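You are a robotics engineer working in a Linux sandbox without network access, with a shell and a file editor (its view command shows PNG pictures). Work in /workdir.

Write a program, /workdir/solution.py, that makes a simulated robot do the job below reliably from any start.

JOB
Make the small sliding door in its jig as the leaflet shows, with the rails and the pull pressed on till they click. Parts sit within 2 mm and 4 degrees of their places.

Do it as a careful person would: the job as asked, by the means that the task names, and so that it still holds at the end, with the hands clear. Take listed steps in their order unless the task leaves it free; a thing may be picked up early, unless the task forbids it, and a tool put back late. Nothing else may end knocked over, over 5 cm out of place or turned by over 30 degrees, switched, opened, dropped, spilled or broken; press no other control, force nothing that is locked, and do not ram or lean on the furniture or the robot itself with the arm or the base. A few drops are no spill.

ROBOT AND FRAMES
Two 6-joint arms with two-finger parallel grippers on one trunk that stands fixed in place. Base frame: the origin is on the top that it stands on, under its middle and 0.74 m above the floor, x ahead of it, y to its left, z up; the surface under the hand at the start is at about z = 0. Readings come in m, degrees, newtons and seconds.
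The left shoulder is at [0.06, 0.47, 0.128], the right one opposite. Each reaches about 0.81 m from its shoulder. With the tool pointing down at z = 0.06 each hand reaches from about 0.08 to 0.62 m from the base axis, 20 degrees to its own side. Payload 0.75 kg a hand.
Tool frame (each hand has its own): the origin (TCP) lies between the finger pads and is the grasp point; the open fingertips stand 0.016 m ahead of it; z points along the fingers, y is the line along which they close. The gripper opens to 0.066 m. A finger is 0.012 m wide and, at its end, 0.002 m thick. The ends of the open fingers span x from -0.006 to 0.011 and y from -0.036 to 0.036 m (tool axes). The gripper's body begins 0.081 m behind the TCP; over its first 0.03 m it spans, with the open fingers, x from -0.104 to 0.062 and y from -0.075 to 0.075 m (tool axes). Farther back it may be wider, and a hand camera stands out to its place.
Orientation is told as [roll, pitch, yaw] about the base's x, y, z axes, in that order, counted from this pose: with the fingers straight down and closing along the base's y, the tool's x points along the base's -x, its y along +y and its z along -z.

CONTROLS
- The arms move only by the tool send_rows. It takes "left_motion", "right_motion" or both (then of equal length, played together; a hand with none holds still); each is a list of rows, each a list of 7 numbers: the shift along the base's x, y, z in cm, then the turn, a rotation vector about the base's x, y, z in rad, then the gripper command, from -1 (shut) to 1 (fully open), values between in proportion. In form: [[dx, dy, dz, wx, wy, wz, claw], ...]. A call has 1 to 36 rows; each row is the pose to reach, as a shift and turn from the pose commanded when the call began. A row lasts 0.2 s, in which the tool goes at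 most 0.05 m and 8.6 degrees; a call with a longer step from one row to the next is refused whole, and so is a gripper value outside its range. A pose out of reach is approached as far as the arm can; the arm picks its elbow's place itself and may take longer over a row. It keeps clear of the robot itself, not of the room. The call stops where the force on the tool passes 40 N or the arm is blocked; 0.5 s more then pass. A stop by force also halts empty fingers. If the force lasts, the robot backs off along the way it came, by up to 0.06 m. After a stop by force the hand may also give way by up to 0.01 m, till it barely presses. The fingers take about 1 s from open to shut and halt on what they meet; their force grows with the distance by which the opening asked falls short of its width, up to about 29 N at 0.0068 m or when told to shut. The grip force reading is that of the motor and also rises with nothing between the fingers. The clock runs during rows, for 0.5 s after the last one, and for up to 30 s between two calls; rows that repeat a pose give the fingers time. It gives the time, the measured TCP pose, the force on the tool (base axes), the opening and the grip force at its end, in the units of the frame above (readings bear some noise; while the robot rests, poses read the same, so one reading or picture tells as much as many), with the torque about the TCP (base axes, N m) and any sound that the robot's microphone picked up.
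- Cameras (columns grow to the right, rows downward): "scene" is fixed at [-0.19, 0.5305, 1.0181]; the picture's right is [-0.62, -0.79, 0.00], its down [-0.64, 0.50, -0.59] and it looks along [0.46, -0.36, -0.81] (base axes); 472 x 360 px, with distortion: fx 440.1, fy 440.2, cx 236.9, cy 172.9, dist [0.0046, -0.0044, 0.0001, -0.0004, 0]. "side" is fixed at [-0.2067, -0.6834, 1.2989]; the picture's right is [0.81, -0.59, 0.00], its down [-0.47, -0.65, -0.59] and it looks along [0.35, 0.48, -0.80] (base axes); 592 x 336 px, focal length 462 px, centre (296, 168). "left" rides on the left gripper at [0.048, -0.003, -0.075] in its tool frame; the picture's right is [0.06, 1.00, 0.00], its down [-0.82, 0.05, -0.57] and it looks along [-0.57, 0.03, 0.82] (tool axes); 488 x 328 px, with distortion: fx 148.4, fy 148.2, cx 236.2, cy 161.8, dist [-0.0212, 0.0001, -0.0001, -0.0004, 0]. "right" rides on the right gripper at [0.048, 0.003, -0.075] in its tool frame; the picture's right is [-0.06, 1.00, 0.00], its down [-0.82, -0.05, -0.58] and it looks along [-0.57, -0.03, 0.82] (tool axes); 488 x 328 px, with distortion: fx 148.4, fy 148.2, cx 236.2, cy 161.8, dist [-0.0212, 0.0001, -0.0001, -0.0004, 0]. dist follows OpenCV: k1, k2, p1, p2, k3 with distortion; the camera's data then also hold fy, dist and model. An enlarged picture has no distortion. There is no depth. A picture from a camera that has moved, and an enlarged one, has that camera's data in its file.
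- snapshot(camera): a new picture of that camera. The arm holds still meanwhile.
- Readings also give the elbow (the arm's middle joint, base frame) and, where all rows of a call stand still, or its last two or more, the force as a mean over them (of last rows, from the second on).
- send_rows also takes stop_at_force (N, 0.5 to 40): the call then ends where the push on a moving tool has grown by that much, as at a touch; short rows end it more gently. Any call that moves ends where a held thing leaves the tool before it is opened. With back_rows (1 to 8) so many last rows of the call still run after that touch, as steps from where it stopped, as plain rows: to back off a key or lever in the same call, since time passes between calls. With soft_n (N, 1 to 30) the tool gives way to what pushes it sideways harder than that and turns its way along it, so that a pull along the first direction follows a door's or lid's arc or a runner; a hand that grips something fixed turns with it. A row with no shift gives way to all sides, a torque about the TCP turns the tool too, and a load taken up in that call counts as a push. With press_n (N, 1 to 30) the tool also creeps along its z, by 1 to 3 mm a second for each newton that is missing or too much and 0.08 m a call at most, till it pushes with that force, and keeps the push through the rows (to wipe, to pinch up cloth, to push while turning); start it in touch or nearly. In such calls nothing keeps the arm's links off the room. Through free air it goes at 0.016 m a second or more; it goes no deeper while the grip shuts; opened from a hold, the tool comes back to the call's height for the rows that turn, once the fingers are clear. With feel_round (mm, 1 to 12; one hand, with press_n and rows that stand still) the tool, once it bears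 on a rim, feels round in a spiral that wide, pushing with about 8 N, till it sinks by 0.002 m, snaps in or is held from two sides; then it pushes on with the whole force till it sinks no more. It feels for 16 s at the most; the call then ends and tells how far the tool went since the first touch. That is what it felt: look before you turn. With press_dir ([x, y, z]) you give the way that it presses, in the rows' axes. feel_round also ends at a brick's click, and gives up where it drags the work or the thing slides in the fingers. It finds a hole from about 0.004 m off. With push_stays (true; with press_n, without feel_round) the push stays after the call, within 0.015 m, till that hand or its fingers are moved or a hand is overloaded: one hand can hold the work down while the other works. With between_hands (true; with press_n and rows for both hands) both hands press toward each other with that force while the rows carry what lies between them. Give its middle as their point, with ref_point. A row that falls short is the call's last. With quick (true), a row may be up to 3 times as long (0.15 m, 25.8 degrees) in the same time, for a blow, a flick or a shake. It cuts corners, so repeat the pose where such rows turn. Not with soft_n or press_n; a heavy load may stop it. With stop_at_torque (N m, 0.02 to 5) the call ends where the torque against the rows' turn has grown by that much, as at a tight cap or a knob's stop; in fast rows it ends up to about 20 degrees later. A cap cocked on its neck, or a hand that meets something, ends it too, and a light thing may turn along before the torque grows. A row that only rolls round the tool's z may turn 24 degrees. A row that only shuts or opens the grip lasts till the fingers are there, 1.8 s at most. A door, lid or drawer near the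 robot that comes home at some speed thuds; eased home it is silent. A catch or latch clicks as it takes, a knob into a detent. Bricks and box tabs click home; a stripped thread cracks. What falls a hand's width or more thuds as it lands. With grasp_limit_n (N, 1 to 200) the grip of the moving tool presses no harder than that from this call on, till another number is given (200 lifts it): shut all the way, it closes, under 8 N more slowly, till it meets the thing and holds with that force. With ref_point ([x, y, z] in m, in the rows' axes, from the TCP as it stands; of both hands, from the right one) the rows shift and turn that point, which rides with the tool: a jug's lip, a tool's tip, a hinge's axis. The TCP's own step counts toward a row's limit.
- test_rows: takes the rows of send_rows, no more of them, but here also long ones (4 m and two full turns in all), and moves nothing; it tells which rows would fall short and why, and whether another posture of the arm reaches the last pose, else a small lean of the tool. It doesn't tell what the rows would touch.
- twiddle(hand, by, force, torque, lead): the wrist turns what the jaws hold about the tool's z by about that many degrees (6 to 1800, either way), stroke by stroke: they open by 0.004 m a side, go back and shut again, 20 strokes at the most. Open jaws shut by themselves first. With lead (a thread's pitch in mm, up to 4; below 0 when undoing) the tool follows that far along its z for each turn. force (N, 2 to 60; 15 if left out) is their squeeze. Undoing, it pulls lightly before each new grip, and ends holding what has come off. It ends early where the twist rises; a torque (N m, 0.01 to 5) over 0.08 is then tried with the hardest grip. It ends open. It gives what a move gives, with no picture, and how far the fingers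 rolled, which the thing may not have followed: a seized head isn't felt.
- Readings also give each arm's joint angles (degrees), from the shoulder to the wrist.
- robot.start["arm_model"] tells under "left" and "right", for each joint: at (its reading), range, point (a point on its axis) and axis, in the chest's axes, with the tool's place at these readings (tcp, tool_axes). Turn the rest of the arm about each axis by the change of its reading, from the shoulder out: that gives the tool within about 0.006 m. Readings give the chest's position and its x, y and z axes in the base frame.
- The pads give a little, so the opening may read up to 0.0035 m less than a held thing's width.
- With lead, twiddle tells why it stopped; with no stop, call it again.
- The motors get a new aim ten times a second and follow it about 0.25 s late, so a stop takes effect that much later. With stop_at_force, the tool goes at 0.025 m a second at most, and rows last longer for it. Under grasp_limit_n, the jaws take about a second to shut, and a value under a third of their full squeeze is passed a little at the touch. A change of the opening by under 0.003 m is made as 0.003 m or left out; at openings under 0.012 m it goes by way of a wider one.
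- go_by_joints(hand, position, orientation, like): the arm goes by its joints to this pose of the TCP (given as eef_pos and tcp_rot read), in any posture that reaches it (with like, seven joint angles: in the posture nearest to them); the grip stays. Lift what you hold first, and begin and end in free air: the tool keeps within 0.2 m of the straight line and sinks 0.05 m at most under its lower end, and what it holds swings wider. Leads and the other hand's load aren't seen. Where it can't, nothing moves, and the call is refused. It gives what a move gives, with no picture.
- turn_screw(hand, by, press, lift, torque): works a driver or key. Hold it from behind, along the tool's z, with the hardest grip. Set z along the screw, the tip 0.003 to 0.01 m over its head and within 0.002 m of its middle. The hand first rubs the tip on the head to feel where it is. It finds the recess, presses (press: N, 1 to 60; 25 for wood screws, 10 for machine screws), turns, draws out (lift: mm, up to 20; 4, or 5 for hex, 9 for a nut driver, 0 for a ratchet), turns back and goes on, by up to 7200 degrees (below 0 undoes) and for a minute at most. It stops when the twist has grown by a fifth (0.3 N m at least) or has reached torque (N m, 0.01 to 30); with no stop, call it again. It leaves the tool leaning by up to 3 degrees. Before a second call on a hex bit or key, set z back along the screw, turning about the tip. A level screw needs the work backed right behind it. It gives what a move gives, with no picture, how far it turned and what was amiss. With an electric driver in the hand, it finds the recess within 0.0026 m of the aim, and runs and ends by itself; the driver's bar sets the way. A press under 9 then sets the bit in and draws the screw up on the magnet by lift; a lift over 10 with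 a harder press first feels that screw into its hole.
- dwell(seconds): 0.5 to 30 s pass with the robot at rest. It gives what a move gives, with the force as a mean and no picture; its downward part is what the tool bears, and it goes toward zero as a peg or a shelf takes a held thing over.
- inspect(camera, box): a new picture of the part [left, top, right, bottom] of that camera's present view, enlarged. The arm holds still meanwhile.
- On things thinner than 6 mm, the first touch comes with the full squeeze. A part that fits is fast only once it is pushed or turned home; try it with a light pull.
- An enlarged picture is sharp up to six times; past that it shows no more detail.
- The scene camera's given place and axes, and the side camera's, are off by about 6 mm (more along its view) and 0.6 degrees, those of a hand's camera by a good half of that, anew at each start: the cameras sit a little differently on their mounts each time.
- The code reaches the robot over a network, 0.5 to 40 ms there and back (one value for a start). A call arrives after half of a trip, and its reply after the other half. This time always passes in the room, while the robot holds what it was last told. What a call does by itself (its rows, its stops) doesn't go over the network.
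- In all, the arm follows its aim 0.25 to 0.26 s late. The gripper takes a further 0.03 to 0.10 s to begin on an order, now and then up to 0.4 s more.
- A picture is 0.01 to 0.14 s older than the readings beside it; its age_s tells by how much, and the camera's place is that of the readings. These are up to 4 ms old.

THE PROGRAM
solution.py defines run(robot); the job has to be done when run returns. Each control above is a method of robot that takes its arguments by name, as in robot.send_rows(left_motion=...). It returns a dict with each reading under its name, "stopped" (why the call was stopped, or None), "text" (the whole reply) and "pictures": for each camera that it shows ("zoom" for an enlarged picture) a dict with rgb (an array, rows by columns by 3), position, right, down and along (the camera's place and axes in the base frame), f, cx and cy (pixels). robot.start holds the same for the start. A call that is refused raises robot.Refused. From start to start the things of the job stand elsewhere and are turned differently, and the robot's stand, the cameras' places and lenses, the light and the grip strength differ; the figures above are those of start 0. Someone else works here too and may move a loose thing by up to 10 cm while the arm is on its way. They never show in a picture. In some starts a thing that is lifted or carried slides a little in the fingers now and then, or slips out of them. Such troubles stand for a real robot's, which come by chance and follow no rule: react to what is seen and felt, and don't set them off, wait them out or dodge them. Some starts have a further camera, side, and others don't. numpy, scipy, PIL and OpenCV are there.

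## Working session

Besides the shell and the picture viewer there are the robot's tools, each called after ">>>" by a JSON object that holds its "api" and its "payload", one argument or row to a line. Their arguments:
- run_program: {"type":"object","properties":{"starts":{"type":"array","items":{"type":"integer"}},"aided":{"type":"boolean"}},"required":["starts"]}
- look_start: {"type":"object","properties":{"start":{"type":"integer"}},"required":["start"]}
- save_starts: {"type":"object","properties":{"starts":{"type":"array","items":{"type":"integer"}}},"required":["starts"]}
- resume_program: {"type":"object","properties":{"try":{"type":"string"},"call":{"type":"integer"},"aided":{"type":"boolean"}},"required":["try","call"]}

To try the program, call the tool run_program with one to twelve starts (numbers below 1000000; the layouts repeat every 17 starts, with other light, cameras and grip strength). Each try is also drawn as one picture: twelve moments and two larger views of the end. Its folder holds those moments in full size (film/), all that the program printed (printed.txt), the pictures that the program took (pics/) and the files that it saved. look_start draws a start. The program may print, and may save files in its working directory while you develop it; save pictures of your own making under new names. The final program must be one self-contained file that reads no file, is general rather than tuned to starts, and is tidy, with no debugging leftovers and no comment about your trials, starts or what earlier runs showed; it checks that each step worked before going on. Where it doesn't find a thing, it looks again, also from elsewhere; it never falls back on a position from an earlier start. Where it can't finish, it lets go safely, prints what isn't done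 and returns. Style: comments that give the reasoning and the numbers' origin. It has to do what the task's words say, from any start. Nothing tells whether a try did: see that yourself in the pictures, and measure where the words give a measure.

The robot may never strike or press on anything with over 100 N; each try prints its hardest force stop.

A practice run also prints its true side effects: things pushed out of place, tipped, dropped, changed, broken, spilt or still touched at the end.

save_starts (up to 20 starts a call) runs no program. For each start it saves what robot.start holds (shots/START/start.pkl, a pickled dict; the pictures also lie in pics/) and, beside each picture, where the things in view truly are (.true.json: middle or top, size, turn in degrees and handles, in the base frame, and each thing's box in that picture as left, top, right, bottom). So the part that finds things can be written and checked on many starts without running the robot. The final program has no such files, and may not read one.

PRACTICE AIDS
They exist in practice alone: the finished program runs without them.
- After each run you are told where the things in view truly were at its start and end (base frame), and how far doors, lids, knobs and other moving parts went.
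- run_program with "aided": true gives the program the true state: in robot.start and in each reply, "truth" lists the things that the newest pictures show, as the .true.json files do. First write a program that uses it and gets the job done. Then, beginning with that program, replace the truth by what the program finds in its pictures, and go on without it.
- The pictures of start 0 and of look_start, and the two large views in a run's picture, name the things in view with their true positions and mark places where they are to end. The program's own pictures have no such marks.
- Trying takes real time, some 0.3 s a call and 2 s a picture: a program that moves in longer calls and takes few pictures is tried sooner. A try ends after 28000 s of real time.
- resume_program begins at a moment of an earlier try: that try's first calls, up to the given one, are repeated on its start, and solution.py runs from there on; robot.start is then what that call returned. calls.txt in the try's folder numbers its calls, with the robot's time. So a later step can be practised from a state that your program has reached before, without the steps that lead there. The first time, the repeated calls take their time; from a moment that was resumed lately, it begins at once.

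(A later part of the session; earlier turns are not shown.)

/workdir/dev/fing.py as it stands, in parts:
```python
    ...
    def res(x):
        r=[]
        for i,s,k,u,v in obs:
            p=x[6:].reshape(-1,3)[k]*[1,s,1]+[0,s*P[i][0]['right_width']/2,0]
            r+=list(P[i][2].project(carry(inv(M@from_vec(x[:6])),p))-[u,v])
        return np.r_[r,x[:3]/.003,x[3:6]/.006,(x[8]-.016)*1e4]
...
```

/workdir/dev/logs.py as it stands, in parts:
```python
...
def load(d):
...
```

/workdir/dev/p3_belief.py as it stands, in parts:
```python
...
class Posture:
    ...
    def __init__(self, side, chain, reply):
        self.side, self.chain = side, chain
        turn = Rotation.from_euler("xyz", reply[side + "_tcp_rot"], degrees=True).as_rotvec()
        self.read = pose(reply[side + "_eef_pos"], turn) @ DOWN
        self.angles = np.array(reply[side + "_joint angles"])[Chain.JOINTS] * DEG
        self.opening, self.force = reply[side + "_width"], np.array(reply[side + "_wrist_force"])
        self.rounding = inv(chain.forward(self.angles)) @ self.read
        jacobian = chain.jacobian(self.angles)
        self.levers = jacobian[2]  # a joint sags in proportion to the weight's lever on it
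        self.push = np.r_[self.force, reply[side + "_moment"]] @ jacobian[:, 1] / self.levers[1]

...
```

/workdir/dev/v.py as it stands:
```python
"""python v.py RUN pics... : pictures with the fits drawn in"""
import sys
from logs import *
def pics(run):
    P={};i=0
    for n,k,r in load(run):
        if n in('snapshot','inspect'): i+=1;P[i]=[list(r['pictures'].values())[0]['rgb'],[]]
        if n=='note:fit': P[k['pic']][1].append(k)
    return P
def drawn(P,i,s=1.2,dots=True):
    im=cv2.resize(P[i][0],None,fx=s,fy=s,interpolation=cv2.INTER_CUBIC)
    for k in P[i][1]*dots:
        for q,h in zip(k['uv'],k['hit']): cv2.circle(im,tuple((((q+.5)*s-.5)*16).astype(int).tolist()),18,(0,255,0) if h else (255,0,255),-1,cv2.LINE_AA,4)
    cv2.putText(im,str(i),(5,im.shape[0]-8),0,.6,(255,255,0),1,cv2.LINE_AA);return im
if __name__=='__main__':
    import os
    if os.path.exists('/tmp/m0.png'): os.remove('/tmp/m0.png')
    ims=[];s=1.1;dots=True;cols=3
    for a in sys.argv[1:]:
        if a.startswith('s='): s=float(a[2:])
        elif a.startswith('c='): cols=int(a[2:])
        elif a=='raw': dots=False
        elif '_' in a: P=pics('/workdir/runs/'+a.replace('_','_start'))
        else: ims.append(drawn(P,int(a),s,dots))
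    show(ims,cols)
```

```bash
cd /workdir/dev; K='DONE|TROUBLE|HEARD|TEXT|light|felt|twist|down|pressed|touch|plan' N=200 W=170 ../L 029_118 | awk -F'[c ]' '$2>=440' | head -40; python - <<'EOF' 2>&1 | cut -c1-200
from logs import *
L=[x for x in load('/workdir/runs/029_start118') if not x[0].startswith('note')];last=None
for c,(n,k,r) in enumerate(L):
    if not isinstance(r,dict): continue
    s=[(np.round(np.array(t['centre'])*1000).astype(int).tolist(),t['tilt']) for t in r.get('truth') or [] if 'short' in t['name'] and t['centre'][1]<0 and t['centre'][0]<0.33]
    if r.get('heard'): print(c,'heard',r['heard'])
    if s and (last is None or np.abs(np.subtract(s[0][0],last)).max()>2): print(c,n,s,[np.round(np.array(r[a+'_eef_pos'])*1000).astype(int).tolist() for a in('left','right')],r['right_width']);last=s[0][0]
EOF
```

```text
c461 p96 pressed at=[0.2 -0.4 13.5] push=9.433 T=long:342,70,25,90,0
c469 p96 TEXT text=heard: snap
c469 p96 pressed at=[-0.1 -0.5 12.3] push=20.92 k=True T=long:343,70,24,90,0
c486 p96 DONE kind=long rail T=long:343,69,24,90,0
c492 p99 plan kind=short rail cost=0.1911 arm=right at=[374.8 -199.0 -0.0 -0.0 0.0 28.3] grip=[2.7 0.0 18.5 0.0 0.0 0.0] goal=[-140.0 0.0 -90.0] direct=True
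c554 p111 touch d=[1.2 0.3 0.1 0.2 -0.4 0.1] push=0.6777 T=short:281,-70,37,90,0
c562 p111 light d=[0.4 -0.5 6.7 -0.5 0.1 0.1] push=14.89 k=False T=short:281,-70,32,91,5
c568 p111 TEXT text=the right tool went since the first touch: [0.0021, -0.001, -0.0004]
c568 p111 felt d=[2.2 -1.0 -0.4 1.4 0.5 -0.3] push=11.18 k=False T=short:282,-71,25,90,2
c576 p111 TEXT text=heard: snap
c576 p111 twist d=[1.9 -0.7 -1.6 1.4 0.4 -0.4] push=21.32 k=True T=short:282,-71,24,90,1
c576 p111 down d=[1.9 -0.7 -1.6 1.4 0.4 -0.4] push=21.32 k=True T=short:282,-71,24,90,1
c588 p111 TEXT text=heard: pop
c589 p111 DONE kind=short rail T=short:285,-120,6,-91,180
c596 p114 plan kind=short rail cost=4.861 arm=right at=[432.0 6.2 -0.0 -0.0 -0.0 44.4] grip=[-1.5 0.0 20.0 0.0 -15.0 0.0] goal=[-60.0 0.0 0.0] direct=False
c666 p126 touch d=[-0.4 0.0 -1.1 0.4 0.5 -0.1] push=3.184 T=short:282,6,24,0,1
c666 p126 down d=[-0.4 0.0 -1.1 0.4 0.5 -0.1] push=3.184 k=False T=short:282,6,24,0,1
c675 p129 plan kind=short rail cost=0.2145 arm=left at=[287.8 3.7 18.0 -0.0 0.0 89.7] grip=[-2.7 0.0 18.5 0.0 0.0 180.0] goal=[140.0 0.0 90.0] direct=True
c734 p141 touch d=[-0.2 0.4 0.4 0.2 0.2 -0.0] push=2.512 T=short:282,208,37,90,0
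c742 p141 TEXT text=heard: snap
c742 p141 light d=[1.1 -1.6 -0.5 -1.2 -1.2 0.2] push=9.32 k=True T=long:343,71,24,90,0
c742 p141 down d=[1.1 -1.6 -0.5 -1.2 -1.2 0.2] push=9.32 k=True T=long:343,71,24,90,0
c749 p141 DONE kind=short rail T=short:280,211,24,90,0
c755 p144 plan kind=pull cost=4.067 arm=right at=[86.4 -197.7 0.0 -0.0 0.0 83.1] grip=[2.7 0.0 20.5 0.0 0.0 0.0] goal=[-60.0 0.0 -45.0] direct=False
c764 p150 TROUBLE why=the pull has moved T=brass:104,-288,7,-7,0
c803 p168 plan kind=pull cost=4.039 arm=right at=[108.0 -292.3 0.0 -0.0 0.0 96.9] grip=[1.9 -1.9 20.5 0.0 0.0 -45.0] goal=[-60.0 0.0 0.0] direct=False
c872 p180 touch d=[-1.2 0.2 0.2 0.0 -0.2 0.2] push=0.1056 T=brass:280,9,25,-15,1
c872 p180 down d=[-1.2 0.2 0.2 0.0 -0.2 0.2] push=0.1056 k=False T=brass:280,9,25,-15,1
c881 p183 plan kind=pull cost=0.0328 arm=left at=[285.9 6.2 18.1 0.0 -0.0 89.8] grip=[-1.9 -1.9 20.5 -0.0 -0.0 -135.0] goal=[95.1 0.0 0.0] direct=True
c939 p195 touch d=[0.2 0.0 0.5 -0.0 0.1 0.1] push=-0.2912 T=brass:280,166,25,-15,1
c940 p195 down d=[1.0 0.4 8.8 0.2 -0.3 0.1] push=0.4642 k=False T=brass:279,167,23,-15,1
c978 p196 pressed at=[3.1 2.1 6.1] push=10.06 T=brass:280,166,16,-4,1
c980 p196 TEXT text=heard: snap
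c980 p196 pressed at=[2.7 1.8 5.0] push=15.78 k=True T=brass:280,166,15,-4,0
c990 p196 DONE kind=pull T=brass:280,166,15,-4,0
326 heard snap
469 heard snap
527 send_rows [([281, -44, 79], 1)] [[297, 470, 272], [284, -44, 92]] 0.0191
531 send_rows [([282, -45, 73], 1)] [[297, 470, 272], [285, -45, 85]] 0.0191
532 send_rows [([281, -49, 64], 1)] [[296, 470, 272], [284, -49, 76]] 0.0191
533 send_rows [([282, -51, 61], 1)] [[296, 470, 272], [284, -52, 74]] 0.0191
534 send_rows [([281, -55, 58], 1)] [[296, 470, 272], [284, -55, 70]] 0.0191
535 send_rows [([281, -58, 56], 1)] [[297, 470, 272], [284, -59, 68]] 0.0191
536 send_rows [([281, -61, 53], 1)] [[297, 470, 272], [284, -62, 66]] 0.0191
537 send_rows [([282, -64, 51], 1)] [[297, 470, 272], [284, -65, 63]] 0.0191
538 send_rows [([282, -67, 49], 1)] [[297, 470, 272], [284, -68, 62]] 0.0191
545 send_rows [([280, -70, 46], 1)] [[297, 470, 272], [282, -70, 58]] 0.0191
547 send_rows [([280, -69, 43], 1)] [[297, 470, 272], [283, -70, 56]] 0.0191
552 send_rows [([281, -70, 38], 0)] [[297, 470, 273], [284, -70, 51]] 0.0191
556 send_rows [([282, -70, 34], 2)] [[297, 470, 273], [284, -71, 46]] 0.0191
563 send_rows [([281, -70, 31], 5)] [[297, 470, 273], [283, -70, 43]] 0.0191
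564 send_rows [([280, -71, 26], 2)] [[297, 470, 273], [283, -71, 37]] 0.0191
576 heard snap
588 heard pop
588 send_rows [([285, -120, 6], 180)] [[297, 470, 273], [310, -103, 56]] 0.0331
742 heard snap
980 heard snap
```

```bash
cd /workdir/dev; cat > calls.py <<'EOF'
"""python calls.py RUN from to side"""
import sys
from logs import *
L=[x for x in load('/workdir/runs/'+sys.argv[1].replace('_','_start')) if not x[0].startswith('note')];a=sys.argv[4]
I=lambda v,s=1:str(np.round(np.array(v)*s).astype(int).tolist()).replace(' ','')
for c in range(int(sys.argv[2]),int(sys.argv[3])+1):
    n,k,r=L[c]
    if n!='send_rows': print(c,n);continue
    m=k.get(a+'_motion') or [[0]*7]
    print(c,len(m),I(m[-1][:3],10),I(m[-1][3:6],57.3),'pos',I(r[a+'_eef_pos'],1000),'rot',I(r[a+'_tcp_rot']),'F',I(r[a+'_wrist_force']),'w',round(r[a+'_width']*1000),r.get('heard') or '')
EOF
python calls.py 029_118 574 589 right; grep -h "heard" ../runs/0[12]*/log.txt | grep -o "heard: [a-z ,;]*" | sort | uniq -c; grep -l "heard: pop" ../runs/0[12]*/log.txt
```

```text
574 1 [0,0,-2] [0,0,0] pos [286,-72,36] rot [2,2,-2] F [-5,7,20] w 19 
575 1 [0,0,-2] [0,0,0] pos [286,-72,36] rot [1,2,-2] F [-8,2,20] w 19 
576 1 [0,0,-2] [0,0,0] pos [285,-72,35] rot [1,2,-2] F [-9,5,22] w 19 snap
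577 1 [0,0,2] [0,0,0] pos [285,-72,35] rot [1,2,-2] F [-8,5,19] w 19 
578 1 [0,0,2] [0,0,0] pos [285,-72,35] rot [1,2,-2] F [-7,8,18] w 19 
579 1 [0,0,2] [0,0,0] pos [285,-72,35] rot [1,2,-2] F [-7,6,16] w 19 
580 1 [0,0,2] [0,0,0] pos [285,-72,35] rot [1,2,-2] F [-6,8,15] w 19 
581 1 [0,0,2] [0,0,0] pos [285,-72,35] rot [1,2,-2] F [-6,8,11] w 19 
582 1 [0,0,2] [0,0,0] pos [285,-72,35] rot [1,2,-2] F [-4,11,12] w 19 
583 1 [0,0,2] [0,0,0] pos [285,-72,35] rot [1,2,-2] F [-4,9,6] w 19 
584 1 [0,0,2] [0,0,0] pos [285,-72,36] rot [1,2,-2] F [-3,11,3] w 19 
585 1 [0,0,2] [0,0,0] pos [285,-72,36] rot [1,2,-2] F [-2,15,6] w 19 
586 1 [0,0,2] [0,0,0] pos [285,-72,36] rot [1,2,-2] F [0,17,2] w 19 
587 3 [0,0,0] [0,0,0] pos [290,-78,34] rot [0,2,-3] F [-2,9,3] w 34 
588 5 [4,-8,34] [-1,0,-1] pos [310,-103,56] rot [-3,2,-6] F [0,0,-3] w 33 pop
589 3 [0,0,0] [0,0,0] pos [311,-103,58] rot [-3,2,-6] F [1,1,-3] w 66 
      1 heard: pop
    334 heard: snap
     28 heard: snap 
     12 heard: thud
../runs/029_start118/log.txt
```

```bash
cd /workdir/dev; python calls.py 029_118 553 573 right; python - <<'EOF' 2>&1 | cut -c1-400
from logs import *
L=[x for x in load('/workdir/runs/029_start118') if not x[0].startswith('note')]
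for c in (568,569,577,586): print(c,{a:np.round(b,4).tolist() for a,b in L[c][1].items()},[l for l in L[c][2]['text'].split('\n') if not l.startswith(('left','chest','truth','right_e','right_w','right_f','right_t'))])
EOF
```

```text
553 1 [0,0,-2] [0,0,0] pos [284,-70,51] rot [0,1,-2] F [-2,-1,1] w 19 
554 1 [0,0,-2] [0,0,0] pos [284,-70,49] rot [0,1,-2] F [-1,-1,1] w 19 
555 1 [0,0,-2] [0,0,0] pos [284,-70,48] rot [0,1,-2] F [0,-1,4] w 19 
556 1 [0,0,-2] [0,0,0] pos [284,-71,46] rot [0,1,-2] F [-2,-2,5] w 19 
557 1 [0,0,-2] [0,0,0] pos [284,-71,45] rot [0,1,-2] F [-1,-1,5] w 19 
558 1 [0,0,-2] [0,0,0] pos [284,-71,44] rot [0,1,-2] F [-2,-3,7] w 19 
559 1 [0,0,-2] [0,0,0] pos [284,-71,44] rot [0,1,-2] F [-2,-2,9] w 19 
560 1 [0,0,-2] [0,0,0] pos [284,-71,44] rot [0,1,-2] F [-3,-4,12] w 19 
561 1 [0,0,-2] [0,0,0] pos [284,-71,44] rot [0,1,-2] F [-2,-3,13] w 19 
562 1 [0,0,-2] [0,0,0] pos [284,-71,44] rot [0,2,-2] F [-3,-4,15] w 19 
563 1 [0,0,2] [0,0,0] pos [283,-70,43] rot [-1,2,-2] F [-3,-4,9] w 19 
564 1 [0,0,2] [0,0,0] pos [283,-71,37] rot [-1,2,-2] F [1,3,5] w 19 
565 1 [0,0,2] [0,0,0] pos [283,-71,37] rot [-1,2,-2] F [1,3,4] w 19 
566 1 [0,0,2] [0,0,0] pos [283,-71,37] rot [-1,2,-2] F [2,3,4] w 19 
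567 1 [0,0,2] [0,0,0] pos [283,-71,37] rot [-1,2,-2] F [2,4,2] w 19 
568 3 [0,0,0] [0,0,0] pos [286,-72,37] rot [1,2,-2] F [-2,12,10] w 19 
569 1 [0,0,0] [0,0,0] pos [286,-72,37] rot [1,2,-2] F [-2,12,10] w 19 
570 1 [0,0,-2] [0,0,0] pos [286,-72,37] rot [2,2,-2] F [-3,12,12] w 19 
571 1 [0,0,-2] [0,0,0] pos [286,-72,37] rot [2,2,-2] F [-5,9,13] w 19 
572 1 [0,0,-2] [0,0,0] pos [286,-72,37] rot [2,2,-2] F [-4,9,17] w 19 
573 1 [0,0,-2] [0,0,0] pos [286,-72,37] rot [2,2,-2] F [-6,6,15] w 19 
568 {'right_motion': [[0.0, 0.0, 0.0, 0.0, 0.0, 0.0, -1.0], [0.0, 0.0, 0.0, 0.0, 0.0, 0.0, -1.0], [0.0, 0.0, 0.0, 0.0, 0.0, 0.0, -1.0]], 'press_n': 12, 'feel_round': 3, 'press_dir': [0, 0, -1]} ['time: 498.4', 'right_mean force: [-2.81, 4.12, 9.25]', 'right_moment: [-0.01, 0.24, 0.2]', 'right_joint angles: [59.4, 26.6, 0.0, 89.8, 2.7, 63.3, 60.3]', "right joints allow a turn about the tool's z of:
569 {'right_motion': [[-0.0, 0.0, 0.0, -0.0, -0.0, 0.0, -1.0]]} ['time: 499.2', 'right_mean force: [-2.6, 12.39, 10.31]', 'right_moment: [0.01, 0.22, 0.18]', 'right_joint angles: [59.4, 26.6, 0.0, 89.8, 2.7, 63.3, 60.4]', "right joints allow a turn about the tool's z of: [110.0, -230.0]"]
577 {'right_motion': [[0.0232, 0.0393, 0.1987, 0.0038, -0.0022, 0.0, -1.0]]} ['time: 505.1', 'right_moment: [0.09, 0.02, 0.02]', 'right_joint angles: [59.5, 26.8, 0.0, 89.8, 2.7, 63.2, 60.5]', "right joints allow a turn about the tool's z of: [110.0, -230.0]"]
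586 {'right_motion': [[0.0192, 0.0326, 0.2003, 0.0038, -0.0022, 0.0, -1.0]]} ['time: 512.0', 'right_moment: [-0.06, 0.28, 0.02]', 'right_joint angles: [59.5, 26.7, 0.0, 89.8, 2.6, 63.1, 60.6]', "right joints allow a turn about the tool's z of: [110.0, -230.0]"]
```

```bash
cd /workdir/dev; cat > feels.py <<'EOF'
import sys,pickle,glob,numpy as np,re,collections
I=lambda v,s=1:str(np.round(np.array(v)*s).astype(int).tolist()).replace(' ','')
T=collections.Counter();rel=[]
for d in sorted(sum((glob.glob(f'/workdir/runs/{r}*') for r in sys.argv[1:]),[])):
    f=open(d+'/log.pkl','rb');L=[]
    while True:
        try: n,k,r=pickle.load(f)
        except Exception: break
        if isinstance(r,dict): r['pictures']=0
        if not n.startswith('note'): L.append((n,k,r))
    out=[]
    for c,(n,k,r) in enumerate(L):
        if n!='send_rows': continue
        a='left' if 'left_motion' in k else 'right'
        if 'feel_round' in k:
            t=re.sub(r'[-0-9.]+','#',' '.join(l for l in r['text'].split('\n') if not l.startswith(('left','chest','truth','right','time'))).replace('right','').replace('left',''));T[t]+=1
            out.append(f"{c}:{list(T).index(t)}{I(r[a+'_wrist_force'])}")
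        p=L[c-1][2]
        if .008<r[a+'_width']-p[a+'_width']<.02: rel.append((round(1000*np.linalg.norm(np.subtract(r[a+'_eef_pos'],p[a+'_eef_pos'])[:2]),1),round(np.linalg.norm(p[a+'_wrist_force'][:2]),1),d[-12:],c))
    if out: print(d[14:].replace('start',''),*out)
for i,(t,n) in enumerate(T.items()): print(i,n,t)
a=np.array([x[:2] for x in rel]);print('release jump/force pct',np.percentile(a,[50,90,99],axis=0).tolist());print([(float(a),float(b),c,d) for a,b,c,d in sorted(rel)[-6:]])
EOF
python feels.py 028 029 2>&1 | cut -c1-330; K='TROUBLE|onedge|holes|lies' N=12 ../L 029_101 | tail -6; K='TROUBLE|light|felt|twist|down|touch|plan|held' N=300 W=150 ../L 029_103 NOTHING | awk -F'[c ]' '($2>=330 && $2<=440)||($2>960&&$2<1020)' | head -34
```

```text
Traceback (most recent call last):
  File "/workdir/dev/feels.py", line 19, in <module>
    if .008<r[a+'_width']-p[a+'_width']<.02: rel.append((round(1000*np.linalg.norm(np.subtract(r[a+'_eef_pos'],p[a+'_eef_pos'])[:2]),1),round(np.linalg.norm(p[a+'_wrist_force'][:2]),1),d[-12:],c))
                          ~^^^^^^^^^^^^
KeyError: 'right_width'
c317 p107 lies kind=blue strip at=[0.1 28.9 13.2 0.2 -0.0 0.0] T=red:332,232,24,-85,5
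c325 p113 lies kind=red strip at=[161.6 -51.0 22.7 4.0 3.5 4.8] T=red:332,232,24,-85,5
c402 p131 lies kind=red strip at=[-0.1 -27.9 13.9 0.4 0.3 -0.1] T=red:309,70,16,-90,0
c450 p138 lies kind=red strip at=[-0.3 -29.0 14.4 -0.6 0.1 0.0] T=blue:253,70,16,-90,0
c727 p192 TROUBLE why=the short rail has moved T=short:450,-44,6,-39,0
c765 p210 onedge lying=0.6429 standing=0.7021
c356 p92 held tip=[95.1 0.1 3.2] turn=[0.3 0.6 -179.9] T=long:342,337,71,91,1
c361 p95 held tip=[95.5 -0.4 -1.0] turn=[0.9 1.7 -179.9] T=long:171,-76,71,90,1
c388 p95 touch d=[-0.8 -0.5 2.4 -0.5 0.5 -0.0] push=9.009 T=long:169,-80,29,90,0
c393 p95 light d=[-0.9 -0.4 4.7 -0.4 0.2 -0.0] push=12.7 k=False T=long:169,-81,25,90,0
c399 p95 TEXT text=the left tool went since the first touch: [0.0005, 0.0023, -0.0011]
c399 p95 felt d=[0.9 0.9 6.5 0.2 1.9 -1.0] push=9.887 k=False T=long:169,-79,25,90,0
c404 p95 TEXT text=the left tool went since the first touch: [0.0, 0.0002, -0.0008]
c404 p95 felt d=[1.0 0.3 7.4 -0.2 2.9 -0.7] push=8.545 k=False T=long:170,-79,25,90,0
c414 p98 held tip=[95.7 0.1 1.1] turn=[1.8 -0.1 -179.4] T=long:181,-76,68,91,1
c438 p98 TROUBLE why=the left hand is caught on something T=long:166,-80,39,89,2
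c1013 p198 TROUBLE why=the hand can't get over the pull T=short:232,60,24,90,0
```

```bash
cd /workdir/dev; sed -i "s/if .008<r\[a+'_width'\]-p\[a+'_width'\]/if a+'_width' in p and .008<r[a+'_width']-p[a+'_width']/" feels.py; python feels.py 028 029 2>&1 | cut -c1-250; grep -E '^c(361|414) .*fit' ../runs/029_start103/log.txt | cut -c1-190;  grep -E '^c(94[0-9]|95[0-9]|96[0-4]) ' ../runs/029_start103/log.txt | grep -E 'plan|fit'| cut -c1-190; grep -E '^c(97[05]|98[05]|99[05]|100[05]|101[0-3]) ' ../runs/029_start103/log.txt | cut -c1-150;  OMP_NUM_THREADS=1 python v.py 029_103 93 94 95 96 97 98 s=0.7 2>&1 | cut -c1-200
```

```text
028_87 1107:0[-1,2,8]
028_88 622:1[0,1,4] 987:1[-1,3,3]
028_89 1026:0[5,-1,9]
028_90 653:0[-3,-12,8] 656:0[1,5,12] 697:0[-3,-15,12] 701:0[4,8,10] 748:0[3,8,11] 754:0[1,4,13]
028_91 613:2[-2,-2,-1]
028_92 741:2[1,0,4] 931:2[-1,1,3]
028_93 894:1[-1,2,1]
028_94 652:1[2,1,5]
028_95 823:2[0,0,4]
028_96 844:2[0,-1,2]
028_97 543:0[13,2,6]
028_98 828:2[-2,1,-1]
029_102 618:2[1,2,-1] 773:0[3,-5,8]
029_103 399:0[-5,-11,8] 404:0[-6,-4,8] 563:0[3,4,10] 567:0[-4,9,7] 620:0[-3,6,11] 626:1[1,-1,4] 799:1[1,1,5] 1236:0[4,3,13]
029_107 926:1[-1,-2,1] 927:1[0,-2,6] 1092:0[1,13,9]
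029_111 673:2[0,0,2] 1092:1[0,2,2]
029_117 726:2[-1,-2,0]
029_118 568:0[-2,12,10]
0 18 the  tool went since the first touch: [#, #, #]
1 9 the  tool went since the first touch: [#, #, #] stopped in row # ( hand): it sank and bears again, or is held from two sides; the commanded pose is now the measured one
2 9 the  tool went since the first touch: [#, #, #] heard: snap stopped in row # ( hand): it sank and bears again, or is held from two sides; the commanded pose is now the measured one
release jump/force pct [[0.5, 1.7], [2.1, 5.8], [5.520000000000005, 9.280000000000019]]
[(5.3, 1.9, '/028_start98', 981), (5.4, 3.1, '/028_start92', 184), (5.6, 0.2, '/028_start90', 103), (5.6, 3.9, '/029_start99', 190), (8.5, 16.7, '029_start118', 587), (12.2, 13.8, '/028_start97', 563)]
c361 p95 t302 fit what=where good=False share=0/0.7638 d=[-0.4 0.5 4.9 -0.7 0.4 0.0] found={end:12/15 side:85/112}
c361 p95 t302 fit what=door_at good=True share=0.8619/0.8619 d=[0.4 0.3 -0.1 -0.2 -0.1 -0.0] found={0:27/27 1:18/29 2:18/18 core:27/35 jig:116/130}
c361 p95 t302 fit what=jig_at good=True share=0.8769/0.8769 d=[-0.0 -0.3 -0.1 0.1 0.1 0.1] found={jig:114/130}
c414 p98 t374 fit what=where good=False share=0.5909/0.8295 d=[-0.2 -1.3 -1.1 1.4 0.6 0.5] found={end:12/15 side:95/114}
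c414 p98 t374 fit what=door_at good=True share=0.5309/0.5309 d=[0.1 1.1 3.8 -0.1 0.4 -0.5] found={0:16/24 1:10/32 2:9/18 core:22/71 jig:89/130}
c414 p98 t374 fit what=jig_at good=True share=0.6466/0.6466 d=[-0.2 -0.6 -0.2 -0.1 0.0 0.2] found={jig:86/133}
c950 p192 t928 fit what=where good=True share=0.9796/0.9796 d=[-5.8 1.7 0.8 -0.0 0.0 -0.0] found={cup:11/11 side:37/38}
c951 p192 t928 plan kind=pull cost=5.095 arm=right at=[75.2 -337.2 0.0 0.0 -0.0 27.7] grip=[0.0 6.7 20.6 -11.8 11.8 89.4] goal=[45.0 0.0 -90.0] direct=False
c956 p195 t935 fit what=where good=True share=1/1 d=[-0.2 0.0 0.8 -0.0 0.0 -0.0] found={cup:11/11 side:38/38}
c962 p198 t942 fit what=where good=True share=1/1 d=[-0.2 -0.2 0.1 -0.0 0.0 0.0] found={cup:10/10 side:36/36}
c970 p198 t948 TEXT text=right hand out of reach, approached as far as the arm can: row 1 (row 1: the arm would meet the robot's body; short by 0.005 
c970 p198 t948 steer miss=[-4.5 -4.9 -40.4 0.2 0.6 -0.2] push=0.8081 lag=[0.0 0.0 0.0 0.0 0.0 0.0]
c975 p198 t952 TEXT text=right hand out of reach, approached as far as the arm can: row 1 (row 1: the arm would meet the robot's body; short by 0.005 
c975 p198 t952 steer miss=[-4.2 -4.5 -40.2 0.2 0.6 -0.2] push=0.5134 lag=[0.0 0.0 0.0 0.0 0.0 0.0]
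c980 p198 t955 TEXT text=right hand out of reach, approached as far as the arm can: row 1 (row 1: the arm would meet the robot's body; short by 0.005 
c980 p198 t955 steer miss=[-4.2 -4.1 -40.1 0.3 0.7 -0.3] push=0.2037 lag=[0.0 0.0 0.0 0.0 0.0 0.0]
c985 p198 t959 TEXT text=right hand out of reach, approached as far as the arm can: row 1 (row 1: the arm would meet the robot's body; short by 0.005 
c985 p198 t959 steer miss=[-4.1 -3.7 -40.2 0.3 0.7 -0.2] push=0.4385 lag=[0.0 0.0 0.0 0.0 0.0 0.0]
c990 p198 t962 TEXT text=right hand out of reach, approached as far as the arm can: row 1 (row 1: the arm would meet the robot's body; short by 0.005 
c990 p198 t962 steer miss=[-4.1 -3.6 -40.0 0.3 0.7 -0.2] push=-0.2852 lag=[0.0 0.0 0.0 0.0 0.0 0.0]
c995 p198 t966 TEXT text=right hand out of reach, approached as far as the arm can: row 1 (row 1: the arm would meet the robot's body; short by 0.005 
c995 p198 t966 steer miss=[-4.0 -3.5 -39.9 0.3 0.7 -0.2] push=0.1325 lag=[0.0 0.0 0.0 0.0 0.0 0.0]
c1000 p198 t969 TEXT text=right hand out of reach, approached as far as the arm can: row 1 (row 1: the arm would meet the robot's body; short by 0.005
c1000 p198 t969 steer miss=[-4.0 -3.5 -39.8 0.2 0.6 -0.2] push=0.4921 lag=[0.0 0.0 0.0 0.0 0.0 0.0]
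c1005 p198 t973 TEXT text=right hand out of reach, approached as far as the arm can: row 1 (row 1: the arm would meet the robot's body; short by 0.005
c1005 p198 t973 steer miss=[-3.9 -3.4 -39.7 0.2 0.6 -0.2] push=-0.9754 lag=[0.0 0.0 0.0 0.0 0.0 0.0]
c1010 p198 t976 TEXT text=right hand out of reach, approached as far as the arm can: row 1 (row 1: the arm would meet the robot's body; short by 0.005
c1010 p198 t976 steer miss=[-3.9 -3.4 -39.7 0.2 0.6 -0.2] push=-0.1964 lag=[0.0 0.0 0.0 0.0 0.0 0.0]
c1011 p198 t977 TEXT text=right hand out of reach, approached as far as the arm can: row 1 (row 1: the arm would meet the robot's body; short by 0.005
c1011 p198 t977 steer miss=[-3.9 -3.4 -39.7 0.2 0.6 -0.2] push=-0.2631 lag=[0.0 0.0 0.0 0.0 0.0 0.0]
c1012 p198 t978 TEXT text=right hand out of reach, approached as far as the arm can: row 1 (row 1: the arm would meet the robot's body; short by 0.005
c1012 p198 t978 steer miss=[-3.9 -3.4 -39.7 0.2 0.6 -0.2] push=-0.2085 lag=[0.0 0.0 0.0 0.0 0.0 0.0]
c1013 p198 t978 TEXT text=right hand out of reach, approached as far as the arm can: row 1 (row 1: the arm would meet the robot's body; short by 0.005
c1013 p198 t978 TROUBLE why=the hand can't get over the pull T=short:232,60,24,90,0
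```

View /tmp/m0.png

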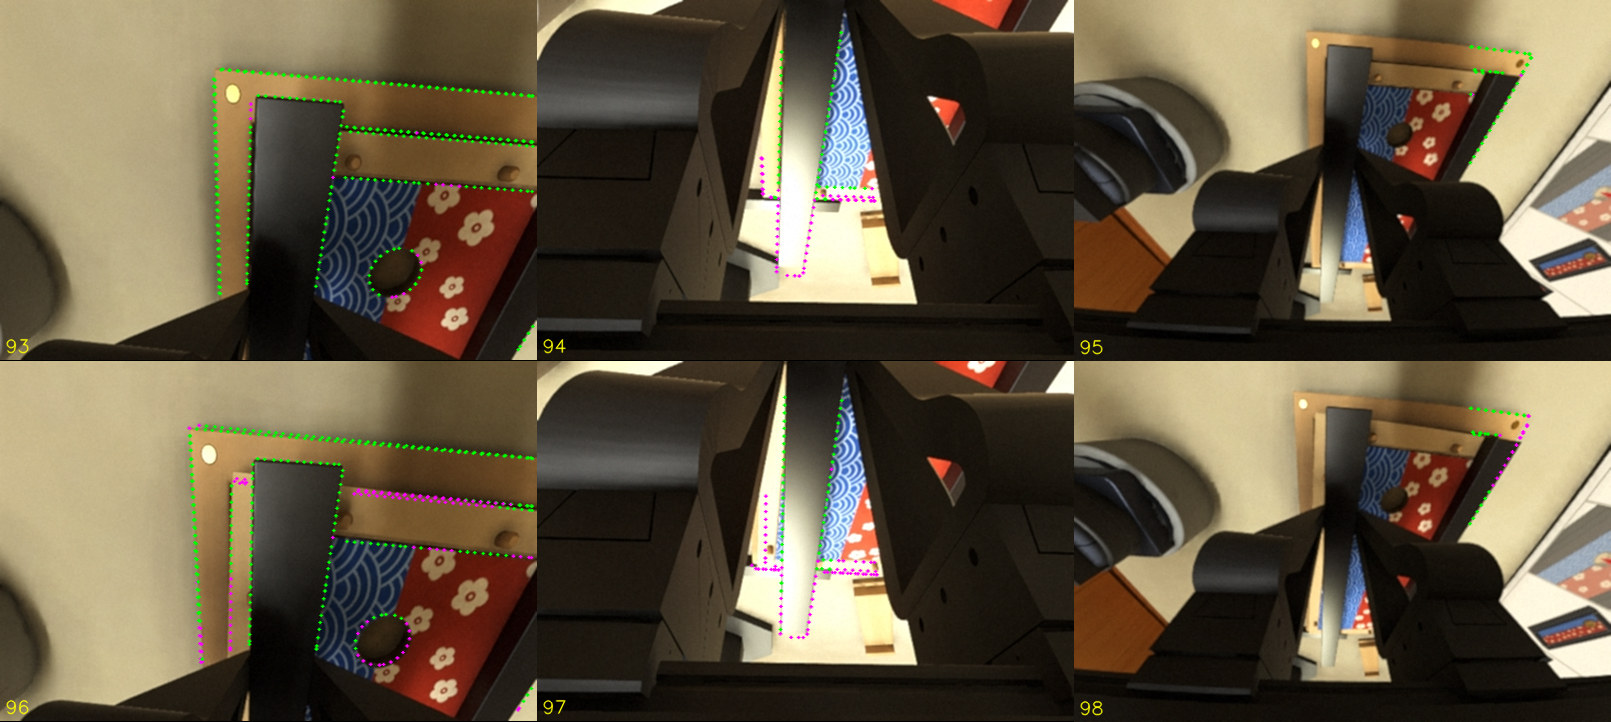

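```bash
cd /workdir/dev; python - <<'EOF' 2>&1 | cut -c1-250
from logs import *
L=[x for x in load('/workdir/runs/029_start103') if not x[0].startswith('note')];last=None;o=[]
for c,(n,k,r) in enumerate(L[:650]):
    s=[(round(t['centre'][2]*1000),t['tilt']) for t in r.get('truth') or [] if 'core' in t['name']]
    if s and s!=last: o.append(f'c{c}:{s[0]}');last=s
print(*o)
R=sum((pickle.load(open(f'/tmp/{f}.pkl','rb')) for f in 'cd'),[])
print([(r['run'],r['pic'],round(float(r['D'][2]),1)) for r in R if r['kind'][0]=='l' and abs(r['D'][2])>1.7 and abs(r['D'][0])<9])
EOF
python calls.py 029_103 404 412 left
```

```text
c0:(15, 0) c408:(23, 6) c409:(21, 4) c429:(20, 4) c435:(19, 4) c551:(19, 3) c552:(20, 3) c553:(19, 4) c605:(19, 3) c615:(19, 4) c626:(15, 0)
[('020_60', 162, 2.1), ('020_63', 80, 2.2), ('020_64', 128, 1.8), ('021_71', 87, 2.0), ('021_77', 296, 1.8), ('021_77', 311, 2.9), ('021_80', 89, 1.7), ('021_81', 96, 1.8), ('028_92', 87, 3.3), ('028_93', 146, 2.4)]
404 3 [0,0,0] [0,0,0] pos [168,10,32] rot [1,-2,-92] F [-6,-4,8] w 19 
405 1 [0,0,2] [0,0,0] pos [168,10,32] rot [1,-2,-92] F [-6,0,5] w 19 
406 1 [0,0,2] [0,0,0] pos [168,10,32] rot [1,-2,-92] F [-6,-2,2] w 19 
407 1 [1,-3,15] [-2,0,0] pos [169,10,33] rot [1,-2,-92] F [-3,-11,-3] w 19 
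408 4 [-1,3,25] [2,1,0] pos [189,21,55] rot [1,1,-90] F [1,-3,-3] w 19 
409 4 [15,8,9] [2,0,1] pos [202,30,65] rot [0,3,-90] F [0,0,-4] w 19 
410 3 [-24,-15,3] [-1,0,0] pos [179,14,77] rot [1,2,-90] F [-2,4,-1] w 19 
411 3 [-3,-1,-3] [0,0,0] pos [179,12,77] rot [1,1,-90] F [0,2,0] w 19 
412 inspect
```

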